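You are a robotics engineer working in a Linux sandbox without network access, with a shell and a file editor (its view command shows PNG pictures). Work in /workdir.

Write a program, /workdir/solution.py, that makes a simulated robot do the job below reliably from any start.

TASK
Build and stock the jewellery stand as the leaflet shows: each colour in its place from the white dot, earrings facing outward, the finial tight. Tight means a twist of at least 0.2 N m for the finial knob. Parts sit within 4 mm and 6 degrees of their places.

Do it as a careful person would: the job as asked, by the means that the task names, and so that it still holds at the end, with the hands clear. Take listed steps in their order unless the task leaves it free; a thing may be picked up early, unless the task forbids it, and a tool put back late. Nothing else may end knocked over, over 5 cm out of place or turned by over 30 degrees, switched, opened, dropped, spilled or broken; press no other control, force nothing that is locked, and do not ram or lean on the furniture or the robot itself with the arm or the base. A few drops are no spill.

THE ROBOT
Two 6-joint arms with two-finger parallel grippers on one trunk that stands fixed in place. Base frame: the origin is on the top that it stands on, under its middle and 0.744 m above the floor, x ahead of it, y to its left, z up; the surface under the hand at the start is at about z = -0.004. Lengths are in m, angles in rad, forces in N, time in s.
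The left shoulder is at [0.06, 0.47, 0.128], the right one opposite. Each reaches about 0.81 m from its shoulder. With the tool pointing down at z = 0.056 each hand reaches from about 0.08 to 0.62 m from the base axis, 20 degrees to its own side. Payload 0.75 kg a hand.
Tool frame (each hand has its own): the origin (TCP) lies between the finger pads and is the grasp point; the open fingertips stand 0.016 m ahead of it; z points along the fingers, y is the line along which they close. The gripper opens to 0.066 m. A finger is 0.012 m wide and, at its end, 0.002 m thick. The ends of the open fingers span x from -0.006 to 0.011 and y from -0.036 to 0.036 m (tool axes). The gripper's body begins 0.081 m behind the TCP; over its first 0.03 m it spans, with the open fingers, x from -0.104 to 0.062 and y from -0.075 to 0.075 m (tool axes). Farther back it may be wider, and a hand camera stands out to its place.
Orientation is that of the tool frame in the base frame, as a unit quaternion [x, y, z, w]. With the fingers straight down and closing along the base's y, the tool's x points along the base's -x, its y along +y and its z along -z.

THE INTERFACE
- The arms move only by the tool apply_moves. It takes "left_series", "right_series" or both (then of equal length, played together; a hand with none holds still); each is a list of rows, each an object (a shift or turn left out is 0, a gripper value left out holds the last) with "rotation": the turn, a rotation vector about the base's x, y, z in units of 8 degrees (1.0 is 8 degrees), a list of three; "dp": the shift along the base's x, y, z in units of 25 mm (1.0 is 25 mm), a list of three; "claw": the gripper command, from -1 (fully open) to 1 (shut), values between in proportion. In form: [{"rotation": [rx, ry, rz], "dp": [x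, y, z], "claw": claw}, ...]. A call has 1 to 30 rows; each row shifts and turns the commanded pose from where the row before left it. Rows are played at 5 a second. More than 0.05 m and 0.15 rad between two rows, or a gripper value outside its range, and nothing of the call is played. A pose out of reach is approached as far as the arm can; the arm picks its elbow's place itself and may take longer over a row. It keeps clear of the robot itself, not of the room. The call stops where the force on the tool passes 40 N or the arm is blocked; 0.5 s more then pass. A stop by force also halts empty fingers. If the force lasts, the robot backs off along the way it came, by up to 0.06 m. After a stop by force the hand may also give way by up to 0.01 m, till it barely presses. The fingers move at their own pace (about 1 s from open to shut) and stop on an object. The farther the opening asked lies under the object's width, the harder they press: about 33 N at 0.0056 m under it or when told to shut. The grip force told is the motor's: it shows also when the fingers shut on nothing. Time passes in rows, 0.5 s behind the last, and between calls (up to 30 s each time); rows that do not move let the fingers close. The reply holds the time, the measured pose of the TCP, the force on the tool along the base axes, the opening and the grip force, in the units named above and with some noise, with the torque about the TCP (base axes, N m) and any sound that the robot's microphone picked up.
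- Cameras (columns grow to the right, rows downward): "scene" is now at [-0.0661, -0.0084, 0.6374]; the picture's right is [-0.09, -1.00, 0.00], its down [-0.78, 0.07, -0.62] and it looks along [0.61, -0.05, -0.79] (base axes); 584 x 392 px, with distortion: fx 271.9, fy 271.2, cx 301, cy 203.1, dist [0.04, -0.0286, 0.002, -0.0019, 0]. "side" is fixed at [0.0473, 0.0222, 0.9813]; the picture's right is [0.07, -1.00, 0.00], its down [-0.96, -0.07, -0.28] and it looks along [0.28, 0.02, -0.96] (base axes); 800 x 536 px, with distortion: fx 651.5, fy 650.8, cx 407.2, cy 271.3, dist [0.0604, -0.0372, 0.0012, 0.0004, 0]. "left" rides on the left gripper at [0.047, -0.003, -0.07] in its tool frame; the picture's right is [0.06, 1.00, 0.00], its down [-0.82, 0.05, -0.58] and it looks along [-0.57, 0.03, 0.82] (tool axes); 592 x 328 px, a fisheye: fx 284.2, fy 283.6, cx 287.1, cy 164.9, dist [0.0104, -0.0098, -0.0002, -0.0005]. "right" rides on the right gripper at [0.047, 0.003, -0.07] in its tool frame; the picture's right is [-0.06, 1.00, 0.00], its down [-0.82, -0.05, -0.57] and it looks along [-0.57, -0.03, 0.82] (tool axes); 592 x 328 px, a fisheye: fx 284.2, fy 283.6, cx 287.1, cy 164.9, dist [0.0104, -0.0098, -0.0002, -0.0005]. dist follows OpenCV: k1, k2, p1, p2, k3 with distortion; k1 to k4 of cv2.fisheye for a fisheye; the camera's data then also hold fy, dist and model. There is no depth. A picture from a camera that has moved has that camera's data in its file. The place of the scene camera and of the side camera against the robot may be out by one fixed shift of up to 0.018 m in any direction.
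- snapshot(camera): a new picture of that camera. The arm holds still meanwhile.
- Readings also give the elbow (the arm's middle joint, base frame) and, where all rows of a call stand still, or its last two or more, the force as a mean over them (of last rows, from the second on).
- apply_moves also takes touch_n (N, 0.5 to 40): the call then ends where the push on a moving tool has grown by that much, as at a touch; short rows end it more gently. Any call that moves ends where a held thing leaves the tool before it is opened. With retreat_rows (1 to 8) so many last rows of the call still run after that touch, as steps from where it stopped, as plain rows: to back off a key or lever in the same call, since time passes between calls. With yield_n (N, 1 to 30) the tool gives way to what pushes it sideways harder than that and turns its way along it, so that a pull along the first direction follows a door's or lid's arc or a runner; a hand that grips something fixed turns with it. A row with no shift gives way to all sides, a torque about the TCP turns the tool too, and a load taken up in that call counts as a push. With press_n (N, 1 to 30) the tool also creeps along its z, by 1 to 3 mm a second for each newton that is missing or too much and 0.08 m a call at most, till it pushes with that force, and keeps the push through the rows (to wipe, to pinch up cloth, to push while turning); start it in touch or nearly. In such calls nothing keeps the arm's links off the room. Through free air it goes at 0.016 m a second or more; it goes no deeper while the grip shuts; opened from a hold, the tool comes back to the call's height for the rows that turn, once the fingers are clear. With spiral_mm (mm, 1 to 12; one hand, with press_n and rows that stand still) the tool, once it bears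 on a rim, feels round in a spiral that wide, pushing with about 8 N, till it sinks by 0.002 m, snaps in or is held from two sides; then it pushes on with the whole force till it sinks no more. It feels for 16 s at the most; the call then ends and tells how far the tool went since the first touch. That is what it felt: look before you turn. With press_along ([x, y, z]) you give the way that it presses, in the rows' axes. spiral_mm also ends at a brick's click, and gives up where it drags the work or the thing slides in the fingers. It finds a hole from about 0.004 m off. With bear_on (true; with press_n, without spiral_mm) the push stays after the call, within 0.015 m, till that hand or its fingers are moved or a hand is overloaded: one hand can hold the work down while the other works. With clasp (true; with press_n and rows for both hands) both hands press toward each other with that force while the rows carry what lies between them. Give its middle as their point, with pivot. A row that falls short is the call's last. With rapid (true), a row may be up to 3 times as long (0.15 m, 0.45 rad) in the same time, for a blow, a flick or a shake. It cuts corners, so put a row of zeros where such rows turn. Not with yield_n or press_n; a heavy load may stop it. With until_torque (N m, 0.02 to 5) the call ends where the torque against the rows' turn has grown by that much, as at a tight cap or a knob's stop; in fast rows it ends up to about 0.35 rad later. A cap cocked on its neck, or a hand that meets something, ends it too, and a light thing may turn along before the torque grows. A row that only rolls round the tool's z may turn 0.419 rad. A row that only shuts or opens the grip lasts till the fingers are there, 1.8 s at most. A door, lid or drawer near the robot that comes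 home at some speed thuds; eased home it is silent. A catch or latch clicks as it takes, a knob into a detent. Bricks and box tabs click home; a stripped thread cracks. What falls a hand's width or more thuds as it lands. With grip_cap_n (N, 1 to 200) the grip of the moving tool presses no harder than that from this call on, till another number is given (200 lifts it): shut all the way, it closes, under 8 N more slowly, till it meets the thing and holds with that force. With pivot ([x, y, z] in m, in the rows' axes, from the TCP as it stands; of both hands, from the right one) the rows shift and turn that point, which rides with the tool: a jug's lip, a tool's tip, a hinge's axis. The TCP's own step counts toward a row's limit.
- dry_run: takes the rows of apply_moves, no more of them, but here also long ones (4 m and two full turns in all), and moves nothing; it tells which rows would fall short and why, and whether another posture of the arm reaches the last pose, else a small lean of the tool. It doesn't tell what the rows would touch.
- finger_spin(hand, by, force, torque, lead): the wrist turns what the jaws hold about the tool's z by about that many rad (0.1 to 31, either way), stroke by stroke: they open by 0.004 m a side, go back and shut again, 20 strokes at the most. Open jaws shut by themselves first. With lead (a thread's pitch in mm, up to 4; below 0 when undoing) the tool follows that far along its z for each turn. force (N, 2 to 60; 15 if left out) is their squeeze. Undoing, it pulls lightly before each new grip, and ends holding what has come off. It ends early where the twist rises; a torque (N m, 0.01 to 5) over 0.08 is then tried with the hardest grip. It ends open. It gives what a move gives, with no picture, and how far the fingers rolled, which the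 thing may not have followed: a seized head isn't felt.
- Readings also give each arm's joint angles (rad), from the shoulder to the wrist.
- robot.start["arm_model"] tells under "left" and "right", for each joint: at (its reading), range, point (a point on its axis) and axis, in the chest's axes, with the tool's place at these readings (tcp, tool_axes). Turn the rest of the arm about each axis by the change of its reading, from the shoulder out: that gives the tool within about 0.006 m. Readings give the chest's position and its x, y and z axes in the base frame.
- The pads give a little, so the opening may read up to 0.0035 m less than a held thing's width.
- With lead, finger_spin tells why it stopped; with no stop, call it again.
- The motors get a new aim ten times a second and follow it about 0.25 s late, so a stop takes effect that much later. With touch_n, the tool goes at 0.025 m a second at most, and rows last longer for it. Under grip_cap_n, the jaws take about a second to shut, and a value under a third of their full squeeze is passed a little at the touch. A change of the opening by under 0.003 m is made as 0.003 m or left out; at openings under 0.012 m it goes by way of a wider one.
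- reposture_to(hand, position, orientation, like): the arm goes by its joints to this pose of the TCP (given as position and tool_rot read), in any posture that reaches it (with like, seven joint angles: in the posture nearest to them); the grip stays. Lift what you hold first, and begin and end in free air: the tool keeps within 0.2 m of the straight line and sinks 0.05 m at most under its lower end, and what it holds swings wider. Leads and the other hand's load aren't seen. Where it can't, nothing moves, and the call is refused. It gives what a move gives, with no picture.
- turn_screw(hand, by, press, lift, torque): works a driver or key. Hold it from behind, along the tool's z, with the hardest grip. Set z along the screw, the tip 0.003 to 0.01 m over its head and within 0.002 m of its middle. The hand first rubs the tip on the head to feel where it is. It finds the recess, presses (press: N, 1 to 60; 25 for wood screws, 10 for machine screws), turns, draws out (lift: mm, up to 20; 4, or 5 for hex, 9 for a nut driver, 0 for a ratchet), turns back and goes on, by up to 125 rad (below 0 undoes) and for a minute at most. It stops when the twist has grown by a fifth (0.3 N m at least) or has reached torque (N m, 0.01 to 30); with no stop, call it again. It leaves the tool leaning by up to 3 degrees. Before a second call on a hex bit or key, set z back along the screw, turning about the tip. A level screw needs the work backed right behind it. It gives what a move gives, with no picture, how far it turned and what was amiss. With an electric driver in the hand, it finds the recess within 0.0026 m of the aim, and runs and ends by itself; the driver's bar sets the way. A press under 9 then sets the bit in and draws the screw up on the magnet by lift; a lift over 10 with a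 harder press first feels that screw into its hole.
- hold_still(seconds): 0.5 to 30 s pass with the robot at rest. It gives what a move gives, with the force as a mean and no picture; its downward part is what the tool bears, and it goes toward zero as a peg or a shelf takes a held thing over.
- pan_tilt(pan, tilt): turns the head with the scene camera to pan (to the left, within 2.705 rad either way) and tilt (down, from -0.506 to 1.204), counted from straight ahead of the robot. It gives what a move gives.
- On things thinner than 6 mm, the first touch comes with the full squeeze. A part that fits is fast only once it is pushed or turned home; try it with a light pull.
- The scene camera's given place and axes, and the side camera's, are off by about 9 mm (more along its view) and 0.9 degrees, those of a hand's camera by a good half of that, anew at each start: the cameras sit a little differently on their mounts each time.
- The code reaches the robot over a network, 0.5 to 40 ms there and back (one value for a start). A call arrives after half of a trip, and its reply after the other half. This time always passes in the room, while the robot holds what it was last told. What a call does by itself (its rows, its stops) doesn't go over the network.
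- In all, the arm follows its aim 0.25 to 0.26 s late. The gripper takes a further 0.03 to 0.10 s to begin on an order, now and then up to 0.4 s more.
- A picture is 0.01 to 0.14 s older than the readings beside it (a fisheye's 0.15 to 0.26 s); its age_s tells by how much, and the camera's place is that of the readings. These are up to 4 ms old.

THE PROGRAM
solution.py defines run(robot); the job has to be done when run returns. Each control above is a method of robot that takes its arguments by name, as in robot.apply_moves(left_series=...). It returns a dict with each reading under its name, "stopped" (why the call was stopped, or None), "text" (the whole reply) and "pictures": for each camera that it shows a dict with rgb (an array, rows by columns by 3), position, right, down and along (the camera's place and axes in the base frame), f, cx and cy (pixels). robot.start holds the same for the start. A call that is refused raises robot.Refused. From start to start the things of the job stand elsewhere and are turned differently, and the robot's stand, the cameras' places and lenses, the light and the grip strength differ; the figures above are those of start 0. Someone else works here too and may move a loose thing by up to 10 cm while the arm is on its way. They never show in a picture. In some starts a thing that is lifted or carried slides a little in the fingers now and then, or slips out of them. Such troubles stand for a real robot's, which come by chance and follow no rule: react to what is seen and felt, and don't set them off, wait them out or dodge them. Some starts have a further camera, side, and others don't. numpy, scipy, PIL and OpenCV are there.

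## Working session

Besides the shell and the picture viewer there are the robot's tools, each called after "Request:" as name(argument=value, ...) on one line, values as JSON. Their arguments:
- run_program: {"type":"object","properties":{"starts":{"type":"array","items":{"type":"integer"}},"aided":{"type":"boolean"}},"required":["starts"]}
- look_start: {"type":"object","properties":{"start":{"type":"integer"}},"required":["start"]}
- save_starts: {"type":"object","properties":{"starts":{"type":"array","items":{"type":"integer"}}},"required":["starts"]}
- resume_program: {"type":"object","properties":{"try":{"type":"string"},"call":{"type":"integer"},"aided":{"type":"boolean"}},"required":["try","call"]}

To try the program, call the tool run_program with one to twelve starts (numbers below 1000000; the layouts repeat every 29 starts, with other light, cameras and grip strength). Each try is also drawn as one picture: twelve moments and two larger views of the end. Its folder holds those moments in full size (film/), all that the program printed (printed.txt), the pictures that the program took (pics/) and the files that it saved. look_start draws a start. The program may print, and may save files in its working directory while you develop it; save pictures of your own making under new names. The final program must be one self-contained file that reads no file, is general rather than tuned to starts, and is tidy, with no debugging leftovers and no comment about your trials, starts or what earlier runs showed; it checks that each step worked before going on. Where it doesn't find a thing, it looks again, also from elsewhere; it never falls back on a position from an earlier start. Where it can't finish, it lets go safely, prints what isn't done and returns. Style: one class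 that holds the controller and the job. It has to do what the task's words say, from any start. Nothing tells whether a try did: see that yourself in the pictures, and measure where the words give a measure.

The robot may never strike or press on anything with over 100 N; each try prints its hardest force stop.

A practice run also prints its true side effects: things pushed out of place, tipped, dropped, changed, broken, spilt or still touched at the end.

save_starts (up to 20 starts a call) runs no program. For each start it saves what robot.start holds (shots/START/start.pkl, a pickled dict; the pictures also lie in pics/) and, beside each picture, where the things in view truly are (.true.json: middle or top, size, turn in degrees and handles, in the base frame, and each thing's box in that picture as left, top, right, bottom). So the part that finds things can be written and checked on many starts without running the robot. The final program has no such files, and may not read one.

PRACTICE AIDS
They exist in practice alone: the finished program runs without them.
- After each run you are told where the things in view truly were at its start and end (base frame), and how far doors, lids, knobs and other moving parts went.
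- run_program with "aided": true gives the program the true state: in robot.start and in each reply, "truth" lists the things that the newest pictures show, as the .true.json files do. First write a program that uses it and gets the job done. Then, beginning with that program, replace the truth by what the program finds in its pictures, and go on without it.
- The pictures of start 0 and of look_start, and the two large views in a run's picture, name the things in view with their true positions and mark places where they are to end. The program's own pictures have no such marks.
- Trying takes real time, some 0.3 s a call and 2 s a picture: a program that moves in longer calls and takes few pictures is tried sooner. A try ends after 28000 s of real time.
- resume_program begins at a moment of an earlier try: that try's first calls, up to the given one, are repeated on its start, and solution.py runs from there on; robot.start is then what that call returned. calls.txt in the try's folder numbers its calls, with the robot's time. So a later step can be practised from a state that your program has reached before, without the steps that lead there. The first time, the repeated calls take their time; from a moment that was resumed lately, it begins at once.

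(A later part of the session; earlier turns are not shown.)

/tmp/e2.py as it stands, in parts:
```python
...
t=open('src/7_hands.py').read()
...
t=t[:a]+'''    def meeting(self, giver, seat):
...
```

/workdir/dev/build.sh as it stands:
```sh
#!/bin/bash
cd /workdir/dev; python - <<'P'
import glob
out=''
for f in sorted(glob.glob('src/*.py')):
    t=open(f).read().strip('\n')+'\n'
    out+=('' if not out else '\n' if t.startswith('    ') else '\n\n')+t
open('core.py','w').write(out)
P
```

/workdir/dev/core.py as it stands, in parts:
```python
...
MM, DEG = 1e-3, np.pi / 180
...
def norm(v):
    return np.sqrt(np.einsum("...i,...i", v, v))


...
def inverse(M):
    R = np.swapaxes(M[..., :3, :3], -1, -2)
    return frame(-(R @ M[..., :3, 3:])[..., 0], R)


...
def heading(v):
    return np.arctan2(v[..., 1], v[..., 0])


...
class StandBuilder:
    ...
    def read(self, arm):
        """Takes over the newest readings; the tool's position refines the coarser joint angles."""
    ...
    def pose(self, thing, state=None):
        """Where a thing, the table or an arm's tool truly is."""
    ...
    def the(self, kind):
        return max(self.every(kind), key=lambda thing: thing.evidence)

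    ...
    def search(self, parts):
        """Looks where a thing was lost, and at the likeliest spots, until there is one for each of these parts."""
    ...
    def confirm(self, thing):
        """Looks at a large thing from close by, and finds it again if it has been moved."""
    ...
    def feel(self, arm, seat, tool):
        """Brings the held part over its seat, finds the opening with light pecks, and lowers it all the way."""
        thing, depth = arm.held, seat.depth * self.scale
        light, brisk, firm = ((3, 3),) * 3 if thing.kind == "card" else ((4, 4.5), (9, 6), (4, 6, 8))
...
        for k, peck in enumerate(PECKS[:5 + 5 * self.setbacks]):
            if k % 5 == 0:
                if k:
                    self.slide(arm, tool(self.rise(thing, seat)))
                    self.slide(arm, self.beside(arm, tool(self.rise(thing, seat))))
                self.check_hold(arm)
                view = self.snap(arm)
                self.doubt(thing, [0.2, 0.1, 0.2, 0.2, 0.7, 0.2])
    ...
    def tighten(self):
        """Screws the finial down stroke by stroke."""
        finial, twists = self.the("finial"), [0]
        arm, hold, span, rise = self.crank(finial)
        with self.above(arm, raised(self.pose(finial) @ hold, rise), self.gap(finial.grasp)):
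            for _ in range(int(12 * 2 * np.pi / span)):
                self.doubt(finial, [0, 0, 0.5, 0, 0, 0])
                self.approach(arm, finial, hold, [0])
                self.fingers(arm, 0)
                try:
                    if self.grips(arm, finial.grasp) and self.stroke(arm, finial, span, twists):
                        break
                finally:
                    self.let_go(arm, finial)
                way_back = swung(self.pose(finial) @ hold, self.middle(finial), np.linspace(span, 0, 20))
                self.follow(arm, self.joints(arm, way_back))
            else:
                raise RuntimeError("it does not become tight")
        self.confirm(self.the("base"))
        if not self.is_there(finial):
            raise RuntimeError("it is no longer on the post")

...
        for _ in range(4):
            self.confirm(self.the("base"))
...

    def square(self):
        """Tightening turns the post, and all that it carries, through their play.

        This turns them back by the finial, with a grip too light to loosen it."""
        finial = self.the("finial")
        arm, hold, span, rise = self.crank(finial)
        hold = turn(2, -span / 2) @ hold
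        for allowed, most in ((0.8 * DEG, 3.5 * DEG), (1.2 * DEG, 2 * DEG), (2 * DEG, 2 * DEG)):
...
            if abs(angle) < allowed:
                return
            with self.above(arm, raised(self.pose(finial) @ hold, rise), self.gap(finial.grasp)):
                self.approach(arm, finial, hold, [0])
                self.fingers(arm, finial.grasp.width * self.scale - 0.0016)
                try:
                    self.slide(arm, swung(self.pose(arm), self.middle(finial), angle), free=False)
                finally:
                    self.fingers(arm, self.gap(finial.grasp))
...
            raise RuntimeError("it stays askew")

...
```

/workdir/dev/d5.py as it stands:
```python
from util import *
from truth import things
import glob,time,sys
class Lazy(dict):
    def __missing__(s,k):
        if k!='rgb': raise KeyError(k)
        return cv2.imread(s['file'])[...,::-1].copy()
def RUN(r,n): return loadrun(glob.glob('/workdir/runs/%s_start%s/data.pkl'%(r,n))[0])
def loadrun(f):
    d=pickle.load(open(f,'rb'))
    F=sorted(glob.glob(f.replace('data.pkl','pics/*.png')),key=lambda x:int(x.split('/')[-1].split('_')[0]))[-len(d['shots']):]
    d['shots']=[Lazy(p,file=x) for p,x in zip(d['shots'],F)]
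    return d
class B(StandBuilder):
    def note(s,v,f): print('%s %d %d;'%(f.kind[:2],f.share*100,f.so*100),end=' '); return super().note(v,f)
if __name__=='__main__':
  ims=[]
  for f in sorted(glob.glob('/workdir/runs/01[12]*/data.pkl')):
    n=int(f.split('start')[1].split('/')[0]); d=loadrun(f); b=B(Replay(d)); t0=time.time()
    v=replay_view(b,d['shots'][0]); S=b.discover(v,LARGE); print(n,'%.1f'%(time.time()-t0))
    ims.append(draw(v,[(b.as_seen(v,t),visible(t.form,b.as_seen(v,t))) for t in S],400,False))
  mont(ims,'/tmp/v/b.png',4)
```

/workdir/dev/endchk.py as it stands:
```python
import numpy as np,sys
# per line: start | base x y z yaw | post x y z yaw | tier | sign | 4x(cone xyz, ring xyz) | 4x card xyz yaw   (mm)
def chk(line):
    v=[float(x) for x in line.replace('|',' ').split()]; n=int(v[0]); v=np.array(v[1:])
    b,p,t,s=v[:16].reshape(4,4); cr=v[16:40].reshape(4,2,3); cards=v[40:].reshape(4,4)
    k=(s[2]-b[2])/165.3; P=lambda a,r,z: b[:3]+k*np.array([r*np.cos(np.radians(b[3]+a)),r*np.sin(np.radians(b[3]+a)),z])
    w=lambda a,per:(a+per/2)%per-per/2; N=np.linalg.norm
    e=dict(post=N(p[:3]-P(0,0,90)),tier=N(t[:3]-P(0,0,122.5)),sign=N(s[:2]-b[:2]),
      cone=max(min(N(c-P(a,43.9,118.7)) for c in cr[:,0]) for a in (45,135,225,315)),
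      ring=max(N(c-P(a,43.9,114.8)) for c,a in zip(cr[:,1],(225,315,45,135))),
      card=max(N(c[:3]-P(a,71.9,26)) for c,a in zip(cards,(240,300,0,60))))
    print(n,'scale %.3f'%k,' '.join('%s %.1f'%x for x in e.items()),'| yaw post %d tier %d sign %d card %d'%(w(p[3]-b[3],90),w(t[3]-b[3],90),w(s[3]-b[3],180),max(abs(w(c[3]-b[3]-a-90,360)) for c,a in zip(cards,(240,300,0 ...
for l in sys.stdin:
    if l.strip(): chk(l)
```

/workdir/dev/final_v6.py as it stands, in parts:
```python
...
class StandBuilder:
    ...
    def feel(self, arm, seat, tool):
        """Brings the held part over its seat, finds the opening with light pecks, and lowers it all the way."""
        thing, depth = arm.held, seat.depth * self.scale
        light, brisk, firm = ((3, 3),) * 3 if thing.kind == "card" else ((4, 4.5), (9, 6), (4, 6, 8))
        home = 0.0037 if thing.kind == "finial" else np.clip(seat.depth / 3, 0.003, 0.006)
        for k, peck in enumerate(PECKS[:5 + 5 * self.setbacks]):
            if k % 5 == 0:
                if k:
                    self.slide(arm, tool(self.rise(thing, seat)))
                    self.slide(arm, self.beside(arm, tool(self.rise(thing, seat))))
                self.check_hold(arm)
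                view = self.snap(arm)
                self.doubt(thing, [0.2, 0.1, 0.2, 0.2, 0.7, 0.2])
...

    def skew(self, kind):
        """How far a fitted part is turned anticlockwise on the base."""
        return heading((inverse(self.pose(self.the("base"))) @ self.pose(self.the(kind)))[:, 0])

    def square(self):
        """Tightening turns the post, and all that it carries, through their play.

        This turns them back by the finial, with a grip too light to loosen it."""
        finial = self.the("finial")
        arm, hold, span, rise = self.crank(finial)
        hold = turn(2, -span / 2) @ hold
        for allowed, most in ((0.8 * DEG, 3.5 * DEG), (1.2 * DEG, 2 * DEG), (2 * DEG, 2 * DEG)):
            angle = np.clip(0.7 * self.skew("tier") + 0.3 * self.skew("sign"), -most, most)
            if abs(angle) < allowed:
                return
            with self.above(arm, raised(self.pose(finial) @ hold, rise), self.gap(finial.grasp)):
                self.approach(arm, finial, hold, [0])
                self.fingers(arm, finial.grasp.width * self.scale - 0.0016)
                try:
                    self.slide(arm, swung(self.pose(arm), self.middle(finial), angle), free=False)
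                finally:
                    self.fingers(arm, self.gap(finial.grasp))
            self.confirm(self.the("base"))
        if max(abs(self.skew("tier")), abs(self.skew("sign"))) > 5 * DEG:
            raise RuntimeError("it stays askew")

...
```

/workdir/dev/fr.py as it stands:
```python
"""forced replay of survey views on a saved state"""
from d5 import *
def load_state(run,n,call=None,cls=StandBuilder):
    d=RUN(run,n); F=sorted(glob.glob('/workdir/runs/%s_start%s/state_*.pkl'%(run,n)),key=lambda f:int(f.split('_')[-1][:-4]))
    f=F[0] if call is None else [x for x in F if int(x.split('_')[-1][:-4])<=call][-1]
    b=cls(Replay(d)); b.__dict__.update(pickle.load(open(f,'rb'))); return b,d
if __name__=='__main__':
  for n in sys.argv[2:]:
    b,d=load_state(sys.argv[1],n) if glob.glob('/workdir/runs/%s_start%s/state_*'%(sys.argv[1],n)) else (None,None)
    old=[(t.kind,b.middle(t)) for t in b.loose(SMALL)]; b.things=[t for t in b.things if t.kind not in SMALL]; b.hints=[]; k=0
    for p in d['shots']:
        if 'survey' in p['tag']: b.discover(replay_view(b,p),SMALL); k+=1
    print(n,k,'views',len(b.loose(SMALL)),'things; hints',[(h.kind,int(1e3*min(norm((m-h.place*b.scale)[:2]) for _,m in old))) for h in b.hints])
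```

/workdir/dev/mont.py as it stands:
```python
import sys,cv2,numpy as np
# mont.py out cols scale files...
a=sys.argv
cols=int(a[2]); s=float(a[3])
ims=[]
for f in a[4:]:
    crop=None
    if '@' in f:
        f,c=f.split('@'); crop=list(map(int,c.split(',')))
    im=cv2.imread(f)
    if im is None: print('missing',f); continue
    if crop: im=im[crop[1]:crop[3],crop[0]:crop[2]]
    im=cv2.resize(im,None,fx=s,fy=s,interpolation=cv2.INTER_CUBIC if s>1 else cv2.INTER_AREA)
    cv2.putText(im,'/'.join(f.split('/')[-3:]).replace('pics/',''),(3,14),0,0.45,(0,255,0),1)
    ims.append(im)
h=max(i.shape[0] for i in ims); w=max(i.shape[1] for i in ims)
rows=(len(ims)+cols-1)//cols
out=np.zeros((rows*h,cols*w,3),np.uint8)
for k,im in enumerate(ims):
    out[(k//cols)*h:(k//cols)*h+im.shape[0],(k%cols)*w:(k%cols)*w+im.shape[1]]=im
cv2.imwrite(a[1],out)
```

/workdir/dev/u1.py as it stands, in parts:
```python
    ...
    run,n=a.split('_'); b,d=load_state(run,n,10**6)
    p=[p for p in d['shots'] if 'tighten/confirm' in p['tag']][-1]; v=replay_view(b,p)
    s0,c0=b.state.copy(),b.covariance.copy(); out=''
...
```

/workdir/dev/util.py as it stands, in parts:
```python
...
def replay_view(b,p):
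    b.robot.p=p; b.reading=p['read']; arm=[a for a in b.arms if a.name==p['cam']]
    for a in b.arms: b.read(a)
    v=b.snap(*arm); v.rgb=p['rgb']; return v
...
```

```bash
cd /workdir/dev; grep -n "def skew\|0.0037" src/*.py; cat > /tmp/ed7.py <<'E'
import glob
def sub(a,b):
    hit=[f for f in glob.glob('src/*.py') if a in open(f).read()]
    assert len(hit)==1,(a,hit); t=open(hit[0]).read(); assert t.count(a)==1,a; open(hit[0],'w').write(t.replace(a,b))
sub('home = 0.0037 if','home = 0.0041 if')
sub('''    def skew(self, kind):
        """How far a fitted part is turned anticlockwise on the base."""
        return heading((inverse(self.pose(self.the("base"))) @ self.pose(self.the(kind)))[:, 0])
''','''    def skews(self):
        """Measures how far the tier and the sign are turned anticlockwise on the base. Each look refines the last."""
        for _ in range(4):
            self.confirm(self.the("base"))
        poses = np.array([self.pose(self.the(kind)) for kind in ("tier", "sign")])
        return heading((inverse(self.pose(self.the("base"))) @ poses)[..., 0])
''')
sub('np.clip(0.7 * self.skew("tier") + 0.3 * self.skew("sign"), -most, most)','np.clip(self.skews() @ (0.7, 0.3), -most, most)')
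sub('''            self.confirm(self.the("base"))
        if max(abs(self.skew("tier")), abs(self.skew("sign"))) > 5 * DEG:''','''        if abs(self.skews()).max() > 5 * DEG:''')
E
python /tmp/ed7.py; ./build.sh; diff final_v6.py core.py; awk 'length>120' core.py
cat > u3.py <<'E'
from fr import *
class Still:
    Refused=ValueError
    def apply_moves(s,**k): s.rows=len(list(k.values())[0]); return s.last
class S(StandBuilder):
    def snap(s,arm=None): return s.v
    def travel(s,arm,goal,gap=None): super().travel(s.v.owner,s.v.owner.q+1e-4,gap); print('travel',arm.name,round(float(norm(goal-arm.q)),2),end='; ')
    def approach(s,*a): pass
    def slide(s,*a,**k): pass
    def skews(s): r=super().skews(); print((r/DEG).round(1)); return r
run,n=sys.argv[1].split('_'); b,d=load_state(run,n,10**6,S)
p=[p for p in d['shots'] if 'tighten/confirm' in p['tag']][-1]; b.__class__=StandBuilder; b.v=replay_view(b,p); b.__class__=S
b.robot=Still(); b.robot.last=b.reading=p['read']; b.square(); print('ok')
E
export OMP_NUM_THREADS=1 OPENBLAS_NUM_THREADS=1; timeout 40 python u3.py 056_245 > /tmp/a.txt 2>&1 & timeout 40 python u3.py 056_249 > /tmp/b.txt 2>&1; wait; cat /tmp/a.txt /tmp/b.txt
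cd ..; python - <<'E'
import glob,re
C=[];N=[]
for f in glob.glob('runs/0[345]*/log.txt'):
    L=open(f).read().split('\n'); on=False; h=None
    for i,l in enumerate(L):
        if 'PICK' in l: on='finial' in l; h=None
        if 'INSERT' in l: deep='0.0048' in l
        if not on: continue
        m=re.search(r'sink .*rel \[(.*?)\]',l)
        if m and deep: h=float(m.group(1).split()[-1])
        elif h is not None and ' let_go ' in l: C.append(h); h=None
        elif h is not None and ' feel ' in l: N.append(h); h=None
print('caught',sorted(C)); print('not',sorted(N))
E
```

```text
src/7_hands.py:344:        home = 0.0037 if thing.kind == "finial" else np.clip(seat.depth / 3, 0.003, 0.006)
src/7_hands.py:476:    def skew(self, kind):
1794c1794
<         home = 0.0037 if thing.kind == "finial" else np.clip(seat.depth / 3, 0.003, 0.006)
---
>         home = 0.0041 if thing.kind == "finial" else np.clip(seat.depth / 3, 0.003, 0.006)
1926,1928c1926,1931
<     def skew(self, kind):
<         """How far a fitted part is turned anticlockwise on the base."""
<         return heading((inverse(self.pose(self.the("base"))) @ self.pose(self.the(kind)))[:, 0])
---
>     def skews(self):
>         """Measures how far the tier and the sign are turned anticlockwise on the base. Each look refines the last."""
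>         for _ in range(4):
>             self.confirm(self.the("base"))
>         poses = np.array([self.pose(self.the(kind)) for kind in ("tier", "sign")])
>         return heading((inverse(self.pose(self.the("base"))) @ poses)[..., 0])
1938c1941
<             angle = np.clip(0.7 * self.skew("tier") + 0.3 * self.skew("sign"), -most, most)
---
>             angle = np.clip(self.skews() @ (0.7, 0.3), -most, most)
1948,1949c1951
<             self.confirm(self.the("base"))
<         if max(abs(self.skew("tier")), abs(self.skew("sign"))) > 5 * DEG:
---
>         if abs(self.skews()).max() > 5 * DEG:
travel left 0.02; travel left 0.02; travel left 0.02; travel left 0.02; [-2.3 -3.7]
travel left 1.66; travel left 0.02; travel left 0.02; travel left 0.02; travel left 0.02; [-2.3 -3.8]
travel left 1.65; travel left 0.02; travel left 0.02; travel left 0.02; travel left 0.02; [-2.3 -4. ]
travel left 1.65; travel left 0.02; travel left 0.02; travel left 0.02; travel left 0.02; [-2.3 -4.1]
ok
travel left 0.01; travel left 0.01; travel left 0.01; travel left 0.02; [-3.8 -3.8]
travel left 1.34; travel left 0.02; travel left 0.02; travel left 0.02; travel left 0.02; [-3.9 -3.9]
travel left 1.34; travel left 0.02; travel left 0.02; travel left 0.02; travel left 0.02; [-3.9 -3.9]
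travel left 1.34; travel left 0.02; travel left 0.02; travel left 0.02; travel left 0.02; [-3.9 -4. ]
ok
caught [1.1, 1.1, 1.3, 1.4, 1.4, 1.4, 1.5, 1.5, 1.6, 1.6, 1.6, 1.6, 1.7, 1.7, 1.7, 1.8, 1.8, 1.8, 1.8, 1.8, 1.9, 1.9, 1.9, 2.0, 2.0, 2.1, 2.1, 2.1, 2.1, 2.1, 2.1, 2.2, 2.2, 2.2, 2.4, 2.4, 2.4, 2.4, 2.4, 2.5, 2.6, 2.6, 2.7, 2.7, 2.7, 2.7, 2.7, 2.8, 2.8, 2.9, 2.9, 2.9, 3.0, 3.0, 3.1, 3.1, 3.3, 3.5, 3.5, 3.5, 3.6, 3.6, 3.6, 3.6, 3.7, 3.7, 3.8, 4.1, 4.2, 4.2, 4.6, 4.7, 6.8]
not [3.2, 4.6, 4.9, 5.0, 5.2, 5.3, 5.4, 5.4, 5.5, 5.5, 5.5, 5.5, 5.6, 5.6, 5.7, 5.7, 5.8, 5.8, 5.9, 6.0, 6.1, 6.1, 6.2, 6.3, 6.5, 10.1]
```

```bash
cd /workdir; cp dev/core.py dev/final_v7.py; cp dev/core.py solution.py; python -c "import ast;ast.parse(open('solution.py').read())"; ls runs | grep -E "start(28[6-9]|29[0-3]|309|313)$"
```

```text
(no output)
```

Request:
run_program(starts=[286,287,288,289,290,291,292,293,309,313], aided=false)

```text
start 286: the program ran to its end; ended at 1942 s after 1101 calls; force stops 0; side effects: none; picture: runs/060_start286/film.png
truly, at the start (base frame, m): jewellery stand base middle [0.302, -0.01, 0.003], turned -95.0 degrees; stand post middle [0.024, -0.25, 0.085], turned -76.0 degrees; ring tier middle [0.426, 0.227, 0.02], turned -92.0 degrees; header sign middle [0.441, 0.016, 0.003], turned -112.0 degrees; ring cone middle [0.207, -0.22, 0.014], turned -158.0 degrees; resin ring middle [0.208, -0.324, -0.005], turned 2.0 degrees; ring cone middle [0.343, -0.439, 0.014], turned -165.0 degrees; resin ring middle [0.473, -0.347, -0.005], turned -56.0 degrees; ring cone middle [0.162, -0.254, 0.014], turned -88.0 degrees; resin ring middle [0.291, -0.136, -0.005], turned 60.0 degrees; ring cone middle [0.167, -0.086, 0.014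], turned -111.0 degrees; resin ring middle [0.268, -0.188, -0.005], turned 127.0 degrees; drop earring card middle [0.288, 0.205, 0.023], turned -102.0 degrees; drop earring card middle [0.231, 0.148, 0.023], turned -102.0 degrees; drop earring card middle [0.258, 0.281, 0.023], turned -102.0 degrees; drop earring card middle [0.275, 0.139, 0.023], turned -102.0 degrees
truly, at the end (base frame, m): jewellery stand base middle [0.299, -0.005, 0.003], turned -114.0 degrees; stand post middle [0.299, -0.005, 0.091], turned 67.0 degrees; ring tier middle [0.299, -0.005, 0.122], turned -114.0 degrees; header sign middle [0.299, -0.005, 0.164], turned -114.0 degrees; ring cone middle [0.313, -0.043, 0.119], turned 33.0 degrees; resin ring middle [0.283, 0.033, 0.115], turned -90.0 degrees; ring cone middle [0.26, -0.02, 0.119], turned -77.0 degrees; resin ring middle [0.259, -0.02, 0.115], turned 18.0 degrees; ring cone middle [0.284, 0.034, 0.119], turned 146.0 degrees; resin ring middle [0.313, -0.044, 0.115], turned -92.0 degrees; ring cone middle [0.337, 0.01, 0.119], turned 166.0 degrees; resin ring middle [0.336, 0.01, 0.115], turned -3.0 degrees; drop earring card middle [0.258, 0.051, 0.028], turned -144.0 degrees; drop earring card middle [0.23, -0.012, 0.028], turned -84.0 degrees; drop earring card middle [0.271, -0.067, 0.028], turned -24.0 degrees; drop earring card middle [0.339, -0.06, 0.028], turned 36.0 degrees

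start 287: the program ran to its end; ended at 1989 s after 1110 calls; force stops 0; side effects: none; picture: runs/060_start287/film.png
truly, at the start (base frame, m): jewellery stand base middle [0.236, 0.038, 0.004], turned 171.0 degrees; stand post middle [0.206, -0.246, 0.085], turned 29.0 degrees; ring tier middle [0.466, 0.291, 0.02], turned -112.0 degrees; header sign middle [0.408, 0.136, 0.004], turned 81.0 degrees; ring cone middle [0.266, -0.112, 0.015], turned -98.0 degrees; resin ring middle [0.234, -0.157, -0.004], turned -42.0 degrees; ring cone middle [0.35, -0.366, 0.015], turned -11.0 degrees; resin ring middle [0.586, -0.139, -0.004], turned 12.0 degrees; ring cone middle [0.484, -0.282, 0.015], turned -176.0 degrees; resin ring middle [0.491, -0.104, -0.004], turned 121.0 degrees; ring cone middle [0.334, -0.175, 0.015], turned -18.0 degrees; resin ring middle [0.288, -0.281, -0.004], turned 78.0 degrees; drop earring card middle [0.312, 0.283, 0.024], turned -87.0 degrees; drop earring card middle [0.27, 0.214, 0.024], turned -87.0 degrees; drop earring card middle [0.264, 0.349, 0.024], turned -87.0 degrees; drop earring card middle [0.315, 0.216, 0.024], turned -87.0 degrees
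truly, at the end (base frame, m): jewellery stand base middle [0.236, 0.049, 0.004], turned 119.0 degrees; stand post middle [0.236, 0.049, 0.091], turned -150.0 degrees; ring tier middle [0.236, 0.049, 0.122], turned -63.0 degrees; header sign middle [0.236, 0.049, 0.164], turned -63.0 degrees; ring cone middle [0.275, 0.036, 0.119], turned 102.0 degrees; resin ring middle [0.275, 0.036, 0.115], turned 144.0 degrees; ring cone middle [0.248, 0.088, 0.119], turned -49.0 degrees; resin ring middle [0.248, 0.089, 0.115], turned -44.0 degrees; ring cone middle [0.223, 0.01, 0.119], turned 70.0 degrees; resin ring middle [0.198, 0.061, 0.115], turned 30.0 degrees; ring cone middle [0.197, 0.061, 0.119], turned -44.0 degrees; resin ring middle [0.224, 0.01, 0.115], turned -32.0 degrees; drop earring card middle [0.305, 0.049, 0.029], turned 90.0 degrees; drop earring card middle [0.27, 0.108, 0.029], turned 149.0 degrees; drop earring card middle [0.201, 0.108, 0.029], turned -150.0 degrees; drop earring card middle [0.166, 0.049, 0.029], turned -91.0 degrees

start 288: the program ran to its end; ended at 1850 s after 1053 calls; force stops 0; side effects: none; picture: runs/060_start288/film.png
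truly, at the start (base frame, m): jewellery stand base middle [0.329, 0.156, 0.009], turned -84.0 degrees; stand post middle [0.64, -0.024, 0.096], turned -90.0 degrees; ring tier middle [0.4, 0.378, 0.027], turned -71.0 degrees; header sign middle [0.484, 0.193, 0.009], turned -104.0 degrees; ring cone middle [0.311, 0.025, 0.021], turned 82.0 degrees; resin ring middle [0.303, -0.208, 0.001], turned -130.0 degrees; ring cone middle [0.514, -0.005, 0.021], turned -122.0 degrees; resin ring middle [0.192, 0.075, 0.001], turned -16.0 degrees; ring cone middle [0.443, -0.237, 0.021], turned -47.0 degrees; resin ring middle [0.314, -0.137, 0.001], turned -177.0 degrees; ring cone middle [0.11, -0.188, 0.006], turned 133.0 degrees; resin ring middle [0.167, -0.168, 0.001], turned 95.0 degrees; drop earring card middle [0.285, 0.416, 0.031], turned -82.0 degrees; drop earring card middle [0.247, 0.339, 0.031], turned -82.0 degrees; drop earring card middle [0.227, 0.481, 0.031], turned -82.0 degrees; drop earring card middle [0.294, 0.345, 0.031], turned -82.0 degrees
truly, at the end (base frame, m): jewellery stand base middle [0.33, 0.156, 0.009], turned -86.0 degrees; stand post middle [0.33, 0.156, 0.102], turned 5.0 degrees; ring tier middle [0.33, 0.156, 0.135], turned 3.0 degrees; header sign middle [0.33, 0.156, 0.179], turned 93.0 degrees; ring cone middle [0.359, 0.188, 0.131], turned -99.0 degrees; resin ring middle [0.297, 0.186, 0.127], turned -15.0 degrees; ring cone middle [0.298, 0.185, 0.131], turned -38.0 degrees; resin ring middle [0.301, 0.124, 0.127], turned 61.0 degrees; ring cone middle [0.301, 0.124, 0.131], turned -95.0 degrees; resin ring middle [0.363, 0.127, 0.127], turned 73.0 degrees; ring cone middle [0.362, 0.126, 0.131], turned -38.0 degrees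; resin ring middle [0.36, 0.188, 0.127], turned 75.0 degrees; drop earring card middle [0.264, 0.188, 0.036], turned -116.0 degrees; drop earring card middle [0.269, 0.115, 0.036], turned -56.0 degrees; drop earring card middle [0.336, 0.082, 0.035], turned 4.0 degrees; drop earring card middle [0.395, 0.124, 0.036], turned 64.0 degrees

start 289: the program ran to its end; ended at 2105 s after 1154 calls; force stops 0; side effects: none; picture: runs/060_start289/film.png
truly, at the start (base frame, m): jewellery stand base middle [0.184, 0.036, 0.011], turned 84.0 degrees; stand post middle [0.505, -0.133, 0.097], turned 25.0 degrees; ring tier middle [0.386, 0.32, 0.029], turned -124.0 degrees; header sign middle [0.524, -0.017, 0.011], turned -85.0 degrees; ring cone middle [0.306, -0.254, 0.023], turned -38.0 degrees; resin ring middle [0.242, -0.307, 0.003], turned 78.0 degrees; ring cone middle [0.383, -0.003, 0.023], turned -116.0 degrees; resin ring middle [0.361, 0.108, 0.003], turned -32.0 degrees; ring cone middle [0.345, 0.146, 0.008], turned -19.0 degrees; resin ring middle [0.185, -0.18, 0.003], turned 62.0 degrees; ring cone middle [0.423, -0.353, 0.008], turned -177.0 degrees; resin ring middle [0.324, -0.109, 0.003], turned 55.0 degrees; drop earring card middle [0.244, 0.276, 0.033], turned -95.0 degrees; drop earring card middle [0.19, 0.209, 0.033], turned -95.0 degrees; drop earring card middle [0.203, 0.352, 0.033], turned -95.0 degrees; drop earring card middle [0.237, 0.205, 0.033], turned -95.0 degrees
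truly, at the end (base frame, m): jewellery stand base middle [0.185, 0.035, 0.011], turned 84.0 degrees; stand post middle [0.185, 0.035, 0.103], turned 84.0 degrees; ring tier middle [0.185, 0.035, 0.137], turned -96.0 degrees; header sign middle [0.185, 0.035, 0.181], turned -96.0 degrees; ring cone middle [0.151, 0.007, 0.133], turned -6.0 degrees; resin ring middle [0.214, 0.001, 0.129], turned -56.0 degrees; ring cone middle [0.158, 0.069, 0.133], turned -145.0 degrees; resin ring middle [0.219, 0.063, 0.129], turned 159.0 degrees; ring cone middle [0.219, 0.062, 0.133], turned 136.0 degrees; resin ring middle [0.159, 0.069, 0.129], turned -12.0 degrees; ring cone middle [0.213, 0.001, 0.133], turned 51.0 degrees; resin ring middle [0.152, 0.007, 0.129], turned 73.0 degrees; drop earring card middle [0.243, -0.009, 0.038], turned 54.0 degrees; drop earring card middle [0.25, 0.064, 0.038], turned 114.0 degrees; drop earring card middle [0.194, 0.108, 0.038], turned 174.0 degrees; drop earring card middle [0.127, 0.079, 0.038], turned -126.0 degrees

start 290: the program ran to its end; ended at 1817 s after 1025 calls; force stops 0; side effects: none; picture: runs/060_start290/film.png
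truly, at the start (base frame, m): jewellery stand base middle [0.338, 0.083, 0.009], turned -90.0 degrees; stand post middle [0.233, -0.242, 0.094], turned -75.0 degrees; ring tier middle [0.404, 0.314, 0.026], turned -77.0 degrees; header sign middle [0.481, 0.101, 0.009], turned -103.0 degrees; ring cone middle [0.363, -0.048, 0.021], turned 22.0 degrees; resin ring middle [0.485, -0.017, 0.001], turned -90.0 degrees; ring cone middle [0.206, -0.01, 0.021], turned -127.0 degrees; resin ring middle [0.191, -0.118, 0.001], turned 15.0 degrees; ring cone middle [0.526, -0.158, 0.021], turned 12.0 degrees; resin ring middle [0.443, -0.282, 0.001], turned -88.0 degrees; ring cone middle [0.445, -0.323, 0.021], turned -83.0 degrees; resin ring middle [0.303, -0.28, 0.001], turned 171.0 degrees; drop earring card middle [0.255, 0.302, 0.03], turned -101.0 degrees; drop earring card middle [0.195, 0.242, 0.03], turned -101.0 degrees; drop earring card middle [0.223, 0.38, 0.03], turned -101.0 degrees; drop earring card middle [0.241, 0.233, 0.03], turned -101.0 degrees
truly, at the end (base frame, m): jewellery stand base middle [0.338, 0.084, 0.009], turned -91.0 degrees; stand post middle [0.338, 0.084, 0.1], turned -91.0 degrees; ring tier middle [0.337, 0.084, 0.133], turned 89.0 degrees; header sign middle [0.337, 0.084, 0.176], turned -91.0 degrees; ring cone middle [0.308, 0.115, 0.129], turned -3.0 degrees; resin ring middle [0.307, 0.115, 0.125], turned -120.0 degrees; ring cone middle [0.369, 0.114, 0.129], turned -61.0 degrees; resin ring middle [0.306, 0.054, 0.125], turned 118.0 degrees; ring cone middle [0.307, 0.054, 0.129], turned 55.0 degrees; resin ring middle [0.368, 0.053, 0.125], turned -96.0 degrees; ring cone middle [0.367, 0.053, 0.129], turned -83.0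 degrees; resin ring middle [0.369, 0.114, 0.125], turned -154.0 degrees; drop earring card middle [0.276, 0.12, 0.035], turned -121.0 degrees; drop earring card middle [0.275, 0.048, 0.035], turned -61.0 degrees; drop earring card middle [0.338, 0.012, 0.035], turned -1.0 degrees; drop earring card middle [0.399, 0.047, 0.035], turned 59.0 degrees

start 291: the program ran to its end; ended at 1822 s after 1000 calls; force stops 0; side effects: none; picture: runs/060_start291/film.png
truly, at the start (base frame, m): jewellery stand base middle [0.283, 0.044, 0.004], turned -119.0 degrees; stand post middle [0.346, -0.238, 0.091], turned -18.0 degrees; ring tier middle [0.454, 0.322, 0.022], turned -6.0 degrees; header sign middle [0.554, -0.258, 0.004], turned 99.0 degrees; ring cone middle [0.419, -0.322, 0.016], turned 140.0 degrees; resin ring middle [0.56, -0.356, -0.004], turned -142.0 degrees; ring cone middle [0.283, -0.148, 0.016], turned -177.0 degrees; resin ring middle [0.32, -0.29, -0.004], turned 75.0 degrees; ring cone middle [0.396, -0.107, 0.016], turned -9.0 degrees; resin ring middle [0.242, -0.334, -0.004], turned 7.0 degrees; ring cone middle [0.48, 0.064, 0.016], turned -109.0 degrees; resin ring middle [0.34, -0.117, -0.004], turned -140.0 degrees; drop earring card middle [0.29, 0.295, 0.026], turned -122.0 degrees; drop earring card middle [0.212, 0.26, 0.026], turned -122.0 degrees; drop earring card middle [0.288, 0.382, 0.026], turned -122.0 degrees; drop earring card middle [0.252, 0.234, 0.026], turned -122.0 degrees
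truly, at the end (base frame, m): jewellery stand base middle [0.283, 0.044, 0.004], turned -120.0 degrees; stand post middle [0.283, 0.044, 0.097], turned -29.0 degrees; ring tier middle [0.283, 0.044, 0.131], turned 59.0 degrees; header sign middle [0.283, 0.044, 0.174], turned -119.0 degrees; ring cone middle [0.241, 0.033, 0.127], turned -27.0 degrees; resin ring middle [0.273, 0.085, 0.123], turned -91.0 degrees; ring cone middle [0.325, 0.055, 0.127], turned 109.0 degrees; resin ring middle [0.24, 0.034, 0.123], turned -157.0 degrees; ring cone middle [0.294, 0.002, 0.127], turned 4.0 degrees; resin ring middle [0.293, 0.001, 0.123], turned 172.0 degrees; ring cone middle [0.272, 0.086, 0.127], turned -170.0 degrees; resin ring middle [0.326, 0.055, 0.123], turned -111.0 degrees; drop earring card middle [0.246, 0.107, 0.031], turned -150.0 degrees; drop earring card middle [0.21, 0.044, 0.031], turned -90.0 degrees; drop earring card middle [0.247, -0.019, 0.031], turned -30.0 degrees; drop earring card middle [0.319, -0.019, 0.031], turned 30.0 degrees

start 292: the program ran to its end; ended at 2090 s after 1131 calls; force stops 0; side effects: none; picture: runs/060_start292/film.png
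truly, at the start (base frame, m): jewellery stand base middle [0.274, -0.031, 0.005], turned -92.0 degrees; stand post middle [0.356, 0.156, 0.088], turned 163.0 degrees; ring tier middle [0.377, 0.273, 0.022], turned 178.0 degrees; header sign middle [0.132, -0.215, 0.005], turned -50.0 degrees; ring cone middle [0.449, -0.246, 0.016], turned -127.0 degrees; resin ring middle [0.138, -0.325, -0.003], turned -31.0 degrees; ring cone middle [0.391, -0.328, 0.016], turned -110.0 degrees; resin ring middle [0.514, -0.262, -0.003], turned 121.0 degrees; ring cone middle [0.221, -0.255, 0.016], turned -20.0 degrees; resin ring middle [0.238, -0.435, -0.003], turned -2.0 degrees; ring cone middle [0.216, -0.305, 0.016], turned 53.0 degrees; resin ring middle [0.238, -0.367, -0.003], turned 68.0 degrees; drop earring card middle [0.25, 0.247, 0.025], turned -79.0 degrees; drop earring card middle [0.218, 0.171, 0.025], turned -79.0 degrees; drop earring card middle [0.192, 0.306, 0.025], turned -79.0 degrees; drop earring card middle [0.263, 0.18, 0.025], turned -79.0 degrees
truly, at the end (base frame, m): jewellery stand base middle [0.275, -0.031, 0.005], turned -92.0 degrees; stand post middle [0.274, -0.031, 0.093], turned 177.0 degrees; ring tier middle [0.275, -0.031, 0.125], turned -3.0 degrees; header sign middle [0.275, -0.031, 0.167], turned -93.0 degrees; ring cone middle [0.247, 0.0, 0.121], turned 6.0 degrees; resin ring middle [0.247, 0.0, 0.118], turned 43.0 degrees; ring cone middle [0.244, -0.059, 0.121], turned -68.0 degrees; resin ring middle [0.244, -0.058, 0.118], turned 156.0 degrees; ring cone middle [0.303, -0.061, 0.121], turned -113.0 degrees; resin ring middle [0.303, -0.061, 0.118], turned 11.0 degrees; ring cone middle [0.305, -0.003, 0.121],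 turned -1.0 degrees; resin ring middle [0.305, -0.004, 0.118], turned 171.0 degrees; drop earring card middle [0.216, 0.007, 0.03], turned -122.0 degrees; drop earring card middle [0.213, -0.064, 0.03], turned -62.0 degrees; drop earring card middle [0.272, -0.101, 0.03], turned -2.0 degrees; drop earring card middle [0.333, -0.067, 0.03], turned 58.0 degrees

start 293: the program ran to its end; ended at 2030 s after 1153 calls; force stops 0; side effects: none; picture: runs/060_start293/film.png
truly, at the start (base frame, m): jewellery stand base middle [0.332, 0.002, 0.008], turned -94.0 degrees; stand post middle [0.231, -0.178, 0.092], turned 129.0 degrees; ring tier middle [0.437, 0.266, 0.025], turned -39.0 degrees; header sign middle [0.465, -0.01, 0.007], turned -107.0 degrees; ring cone middle [0.197, -0.081, 0.019], turned 8.0 degrees; resin ring middle [0.137, -0.106, 0.0], turned 21.0 degrees; ring cone middle [0.533, -0.196, 0.019], turned -87.0 degrees; resin ring middle [0.58, -0.285, 0.0], turned -85.0 degrees; ring cone middle [0.292, -0.175, 0.019], turned -154.0 degrees; resin ring middle [0.388, -0.398, 0.0], turned 68.0 degrees; ring cone middle [0.312, -0.344, 0.019], turned 80.0 degrees; resin ring middle [0.219, -0.126, 0.0], turned -19.0 degrees; drop earring card middle [0.26, 0.259, 0.029], turned -111.0 degrees; drop earring card middle [0.192, 0.211, 0.029], turned -111.0 degrees; drop earring card middle [0.241, 0.341, 0.029], turned -111.0 degrees; drop earring card middle [0.235, 0.195, 0.029], turned -111.0 degrees
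truly, at the end (base frame, m): jewellery stand base middle [0.334, 0.001, 0.008], turned -114.0 degrees; stand post middle [0.334, 0.001, 0.097], turned 67.0 degrees; ring tier middle [0.334, 0.001, 0.13], turned 155.0 degrees; header sign middle [0.334, 0.001, 0.172], turned -114.0 degrees; ring cone middle [0.319, 0.041, 0.126], turned 19.0 degrees; resin ring middle [0.319, 0.042, 0.122], turned 28.0 degrees; ring cone middle [0.374, 0.016, 0.126], turned -120.0 degrees; resin ring middle [0.295, -0.014, 0.122], turned -147.0 degrees; ring cone middle [0.294, -0.014, 0.126], turned -111.0 degrees; resin ring middle [0.349, -0.038, 0.122], turned -77.0 degrees; ring cone middle [0.349, -0.039, 0.126], turned -69.0 degrees; resin ring middle [0.373, 0.017, 0.122], turned -79.0 degrees; drop earring card middle [0.292, 0.058, 0.033], turned -144.0 degrees; drop earring card middle [0.264, -0.007, 0.033], turned -84.0 degrees; drop earring card middle [0.305, -0.064, 0.033], turned -24.0 degrees; drop earring card middle [0.375, -0.056, 0.033], turned 36.0 degrees

start 309: the program ran to its end; ended at 2268 s after 1210 calls; force stops 0; side effects: none; picture: runs/060_start309/film.png
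truly, at the start (base frame, m): jewellery stand base middle [0.33, 0.099, 0.011], turned -101.0 degrees; stand post middle [0.166, -0.288, 0.092], turned -175.0 degrees; ring tier middle [0.461, 0.329, 0.027], turned -88.0 degrees; header sign middle [0.468, 0.024, 0.011], turned -103.0 degrees; ring cone middle [0.354, -0.041, 0.022], turned -1.0 degrees; resin ring middle [0.206, -0.083, 0.003], turned -104.0 degrees; ring cone middle [0.264, -0.028, 0.022], turned 17.0 degrees; resin ring middle [0.121, 0.042, 0.003], turned 152.0 degrees; ring cone middle [0.301, -0.284, 0.008], turned 170.0 degrees; resin ring middle [0.071, -0.081, 0.003], turned 60.0 degrees; ring cone middle [0.332, -0.296, 0.022], turned -164.0 degrees; resin ring middle [0.487, -0.272, 0.003], turned 114.0 degrees; drop earring card middle [0.312, 0.379, 0.031], turned -78.0 degrees; drop earring card middle [0.282, 0.304, 0.031], turned -78.0 degrees; drop earring card middle [0.254, 0.435, 0.031], turned -78.0 degrees; drop earring card middle [0.325, 0.313, 0.031], turned -78.0 degrees
truly, at the end (base frame, m): jewellery stand base middle [0.331, 0.098, 0.011], turned -116.0 degrees; stand post middle [0.331, 0.098, 0.097], turned 154.0 degrees; ring tier middle [0.331, 0.098, 0.128], turned -25.0 degrees; header sign middle [0.331, 0.098, 0.169], turned -116.0 degrees; ring cone middle [0.317, 0.136, 0.125], turned -52.0 degrees; resin ring middle [0.317, 0.135, 0.121], turned 92.0 degrees; ring cone middle [0.345, 0.059, 0.125], turned 16.0 degrees; resin ring middle [0.292, 0.084, 0.121], turned 75.0 degrees; ring cone middle [0.369, 0.111, 0.125], turned -169.0 degrees; resin ring middle [0.344, 0.059, 0.121], turned 26.0 degrees; ring cone middle [0.292, 0.084, 0.125], turned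 109.0 degrees; resin ring middle [0.368, 0.112, 0.121], turned 115.0 degrees; drop earring card middle [0.293, 0.153, 0.036], turned -146.0 degrees; drop earring card middle [0.263, 0.092, 0.036], turned -86.0 degrees; drop earring card middle [0.302, 0.037, 0.036], turned -26.0 degrees; drop earring card middle [0.369, 0.043, 0.036], turned 34.0 degrees

start 313: the program ran to its end; ended at 2134 s after 1180 calls; force stops 0; side effects: none; picture: runs/060_start313/film.png
truly, at the start (base frame, m): jewellery stand base middle [0.274, 0.057, 0.005], turned -157.0 degrees; stand post middle [0.061, -0.171, 0.087], turned 63.0 degrees; ring tier middle [0.4, 0.334, 0.022], turned 90.0 degrees; header sign middle [0.436, 0.109, 0.005], turned -80.0 degrees; ring cone middle [0.425, -0.314, 0.016], turned 166.0 degrees; resin ring middle [0.316, -0.268, -0.003], turned 39.0 degrees; ring cone middle [0.305, -0.182, 0.002], turned 73.0 degrees; resin ring middle [0.231, -0.183, -0.003], turned -80.0 degrees; ring cone middle [0.164, -0.111, 0.016], turned 98.0 degrees; resin ring middle [0.131, -0.247, -0.003], turned 138.0 degrees; ring cone middle [0.212, -0.285, 0.016], turned -23.0 degrees; resin ring middle [0.289, -0.197, -0.003], turned 9.0 degrees; drop earring card middle [0.237, 0.316, 0.026], turned -81.0 degrees; drop earring card middle [0.202, 0.242, 0.026], turned -81.0 degrees; drop earring card middle [0.182, 0.377, 0.026], turned -81.0 degrees; drop earring card middle [0.247, 0.248, 0.026], turned -81.0 degrees
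truly, at the end (base frame, m): jewellery stand base middle [0.272, 0.06, 0.005], turned 179.0 degrees; stand post middle [0.272, 0.06, 0.093], turned -89.0 degrees; ring tier middle [0.272, 0.06, 0.125], turned -92.0 degrees; header sign middle [0.272, 0.06, 0.167], turned 178.0 degrees; ring cone middle [0.242, 0.031, 0.121], turned 122.0 degrees; resin ring middle [0.303, 0.088, 0.118], turned 139.0 degrees; ring cone middle [0.301, 0.029, 0.121], turned -35.0 degrees; resin ring middle [0.244, 0.09, 0.118], turned 60.0 degrees; ring cone middle [0.303, 0.088, 0.121], turned 59.0 degrees; resin ring middle [0.242, 0.031, 0.118], turned 30.0 degrees; ring cone middle [0.244, 0.09, 0.121], turned 122.0 degrees; resin ring middle [0.301, 0.029, 0.118], turned 136.0 degrees; drop earring card middle [0.307, 0.119, 0.03], turned 150.0 degrees; drop earring card middle [0.238, 0.119, 0.03], turned -151.0 degrees; drop earring card middle [0.202, 0.06, 0.03], turned -90.0 degrees; drop earring card middle [0.238, 0.0, 0.03], turned -31.0 degrees
```

```bash
cd /workdir/dev; python endchk.py <<'E'
286 302 -5 3 -114 299 -5 91 67 299 -5 122 -114 299 -5 164 -114 313 -43 119 283 33 115 260 -20 119 259 -20 115 284 34 119 313 -44 115 337 10 119 336 10 115 258 51 28 -144 230 -12 28 -84 271 -67 28 -24 339 -60 28 36
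E
echo "(line above has a mistyped base x; correct values follow)"; python endchk.py <<'E'
286 299 -5 3 -114 299 -5 91 67 299 -5 122 -114 299 -5 164 -114 313 -43 119 283 33 115 260 -20 119 259 -20 115 284 34 119 313 -44 115 337 10 119 336 10 115 258 51 28 -144 230 -12 28 -84 271 -67 28 -24 339 -60 28 36
287 236 49 4 119 236 49 91 -150 236 49 122 -63 236 49 164 -63 275 36 119 275 36 115 248 88 119 248 89 115 223 10 119 198 61 115 197 61 119 224 10 115 305 49 29 90 270 108 29 149 201 108 29 -150 166 49 29 -91
288 330 156 9 -86 330 156 102 5 330 156 135 3 330 156 179 93 359 188 131 297 186 127 298 185 131 301 124 127 301 124 131 363 127 127 362 126 131 360 188 127 264 188 36 -116 269 115 36 -56 336 82 35 4 395 124 36 64
289 185 35 11 84 185 35 103 84 185 35 137 -96 185 35 181 -96 151 7 133 214 1 129 158 69 133 219 63 129 219 62 133 159 69 129 213 1 133 152 7 129 243 -9 38 54 250 64 38 114 194 108 38 174 127 79 38 -126
290 338 84 9 -91 338 84 100 -91 337 84 133 89 337 84 176 -91 308 115 129 307 115 125 369 114 129 306 54 125 307 54 129 368 53 125 367 53 129 369 114 125 276 120 35 -121 275 48 35 -61 338 12 35 -1 399 47 35 59
291 283 44 4 -120 283 44 97 -29 283 44 131 59 283 44 174 -119 241 33 127 273 85 123 325 55 127 240 34 123 294 2 127 293 1 123 272 86 127 326 55 123 246 107 31 -150 210 44 31 -90 247 -19 31 -30 319 -19 31 30
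292 275 -31 5 -92 274 -31 93 177 275 -31 125 -3 275 -31 167 -93 247 0 121 247 0 118 244 -59 121 244 -58 118 303 -61 121 303 -61 118 305 -3 121 305 -4 118 216 7 30 -122 213 -64 30 -62 272 -101 30 -2 333 -67 30 58
293 334 1 8 -114 334 1 97 67 334 1 130 155 334 1 172 -114 319 41 126 319 42 122 374 16 126 295 -14 122 294 -14 126 349 -38 122 349 -39 126 373 17 122 292 58 33 -144 264 -7 33 -84 305 -64 33 -24 375 -56 33 36
309 331 98 11 -116 331 98 97 154 331 98 128 -25 331 98 169 -116 317 136 125 317 135 121 345 59 125 292 84 121 369 111 125 344 59 121 292 84 125 368 112 121 293 153 36 -146 263 92 36 -86 302 37 36 -26 369 43 36 34
313 272 60 5 179 272 60 93 -89 272 60 125 -92 272 60 167 178 242 31 121 303 88 118 301 29 121 244 90 118 303 88 121 242 31 118 244 90 121 301 29 118 307 119 30 150 238 119 30 -151 202 60 30 -90 238 0 30 -31
E
wc -c ../runs/060*/printed.txt | tail -11; cmp ../solution.py final_v7.py && echo same
F=""; for d in ../runs/060*; do for f in $(ls $d/pics | grep png | sort -n | tail -3 | head -2); do F="$F $d/pics/$f"; done; done; python mont.py /tmp/v/a.png 4 0.7 $F
```

```text
286 scale 0.974 post 3.0 tier 3.0 sign 3.0 cone 4.9 ring 5.9 card 4.5 | yaw post 1 tier 0 sign 0 card 0
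(line above has a mistyped base x; correct values follow)
286 scale 0.974 post 0.3 tier 0.3 sign 0.0 cone 2.4 ring 2.9 card 2.1 | yaw post 1 tier 0 sign 0 card 0
287 scale 0.968 post 0.1 tier 0.6 sign 0.0 cone 2.3 ring 2.9 card 2.3 | yaw post 1 tier -2 sign -2 card 1
288 scale 1.028 post 0.4 tier 0.0 sign 0.0 cone 2.2 ring 2.2 card 1.5 | yaw post 1 tier -1 sign -1 card 0
289 scale 1.028 post 0.6 tier 0.0 sign 0.0 cone 1.8 ring 2.6 card 2.8 | yaw post 0 tier 0 sign 0 card 0
290 scale 1.010 post 0.1 tier 1.0 sign 1.0 cone 2.0 ring 1.2 card 1.5 | yaw post 0 tier 0 sign 0 card 0
291 scale 1.028 post 0.4 tier 1.0 sign 0.0 cone 2.0 ring 3.2 card 1.4 | yaw post 1 tier -1 sign 1 card 0
292 scale 0.980 post 1.0 tier 0.1 sign 0.0 cone 2.0 ring 2.8 card 2.3 | yaw post -1 tier -1 sign -1 card 0
293 scale 0.992 post 0.3 tier 0.5 sign 0.0 cone 0.9 ring 1.8 card 1.4 | yaw post 1 tier -1 sign 0 card 0
309 scale 0.956 post 0.0 tier 0.1 sign 0.0 cone 1.9 ring 2.7 card 2.0 | yaw post 0 tier 1 sign 0 card 0
313 scale 0.980 post 0.2 tier 0.1 sign 0.0 cone 2.1 ring 2.2 card 2.7 | yaw post 2 tier -1 sign -1 card 1
0 ../runs/060_start286/printed.txt
0 ../runs/060_start287/printed.txt
0 ../runs/060_start288/printed.txt
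0 ../runs/060_start289/printed.txt
0 ../runs/060_start290/printed.txt
0 ../runs/060_start291/printed.txt
0 ../runs/060_start292/printed.txt
0 ../runs/060_start293/printed.txt
0 ../runs/060_start309/printed.txt
0 ../runs/060_start313/printed.txt
0 total
same
```

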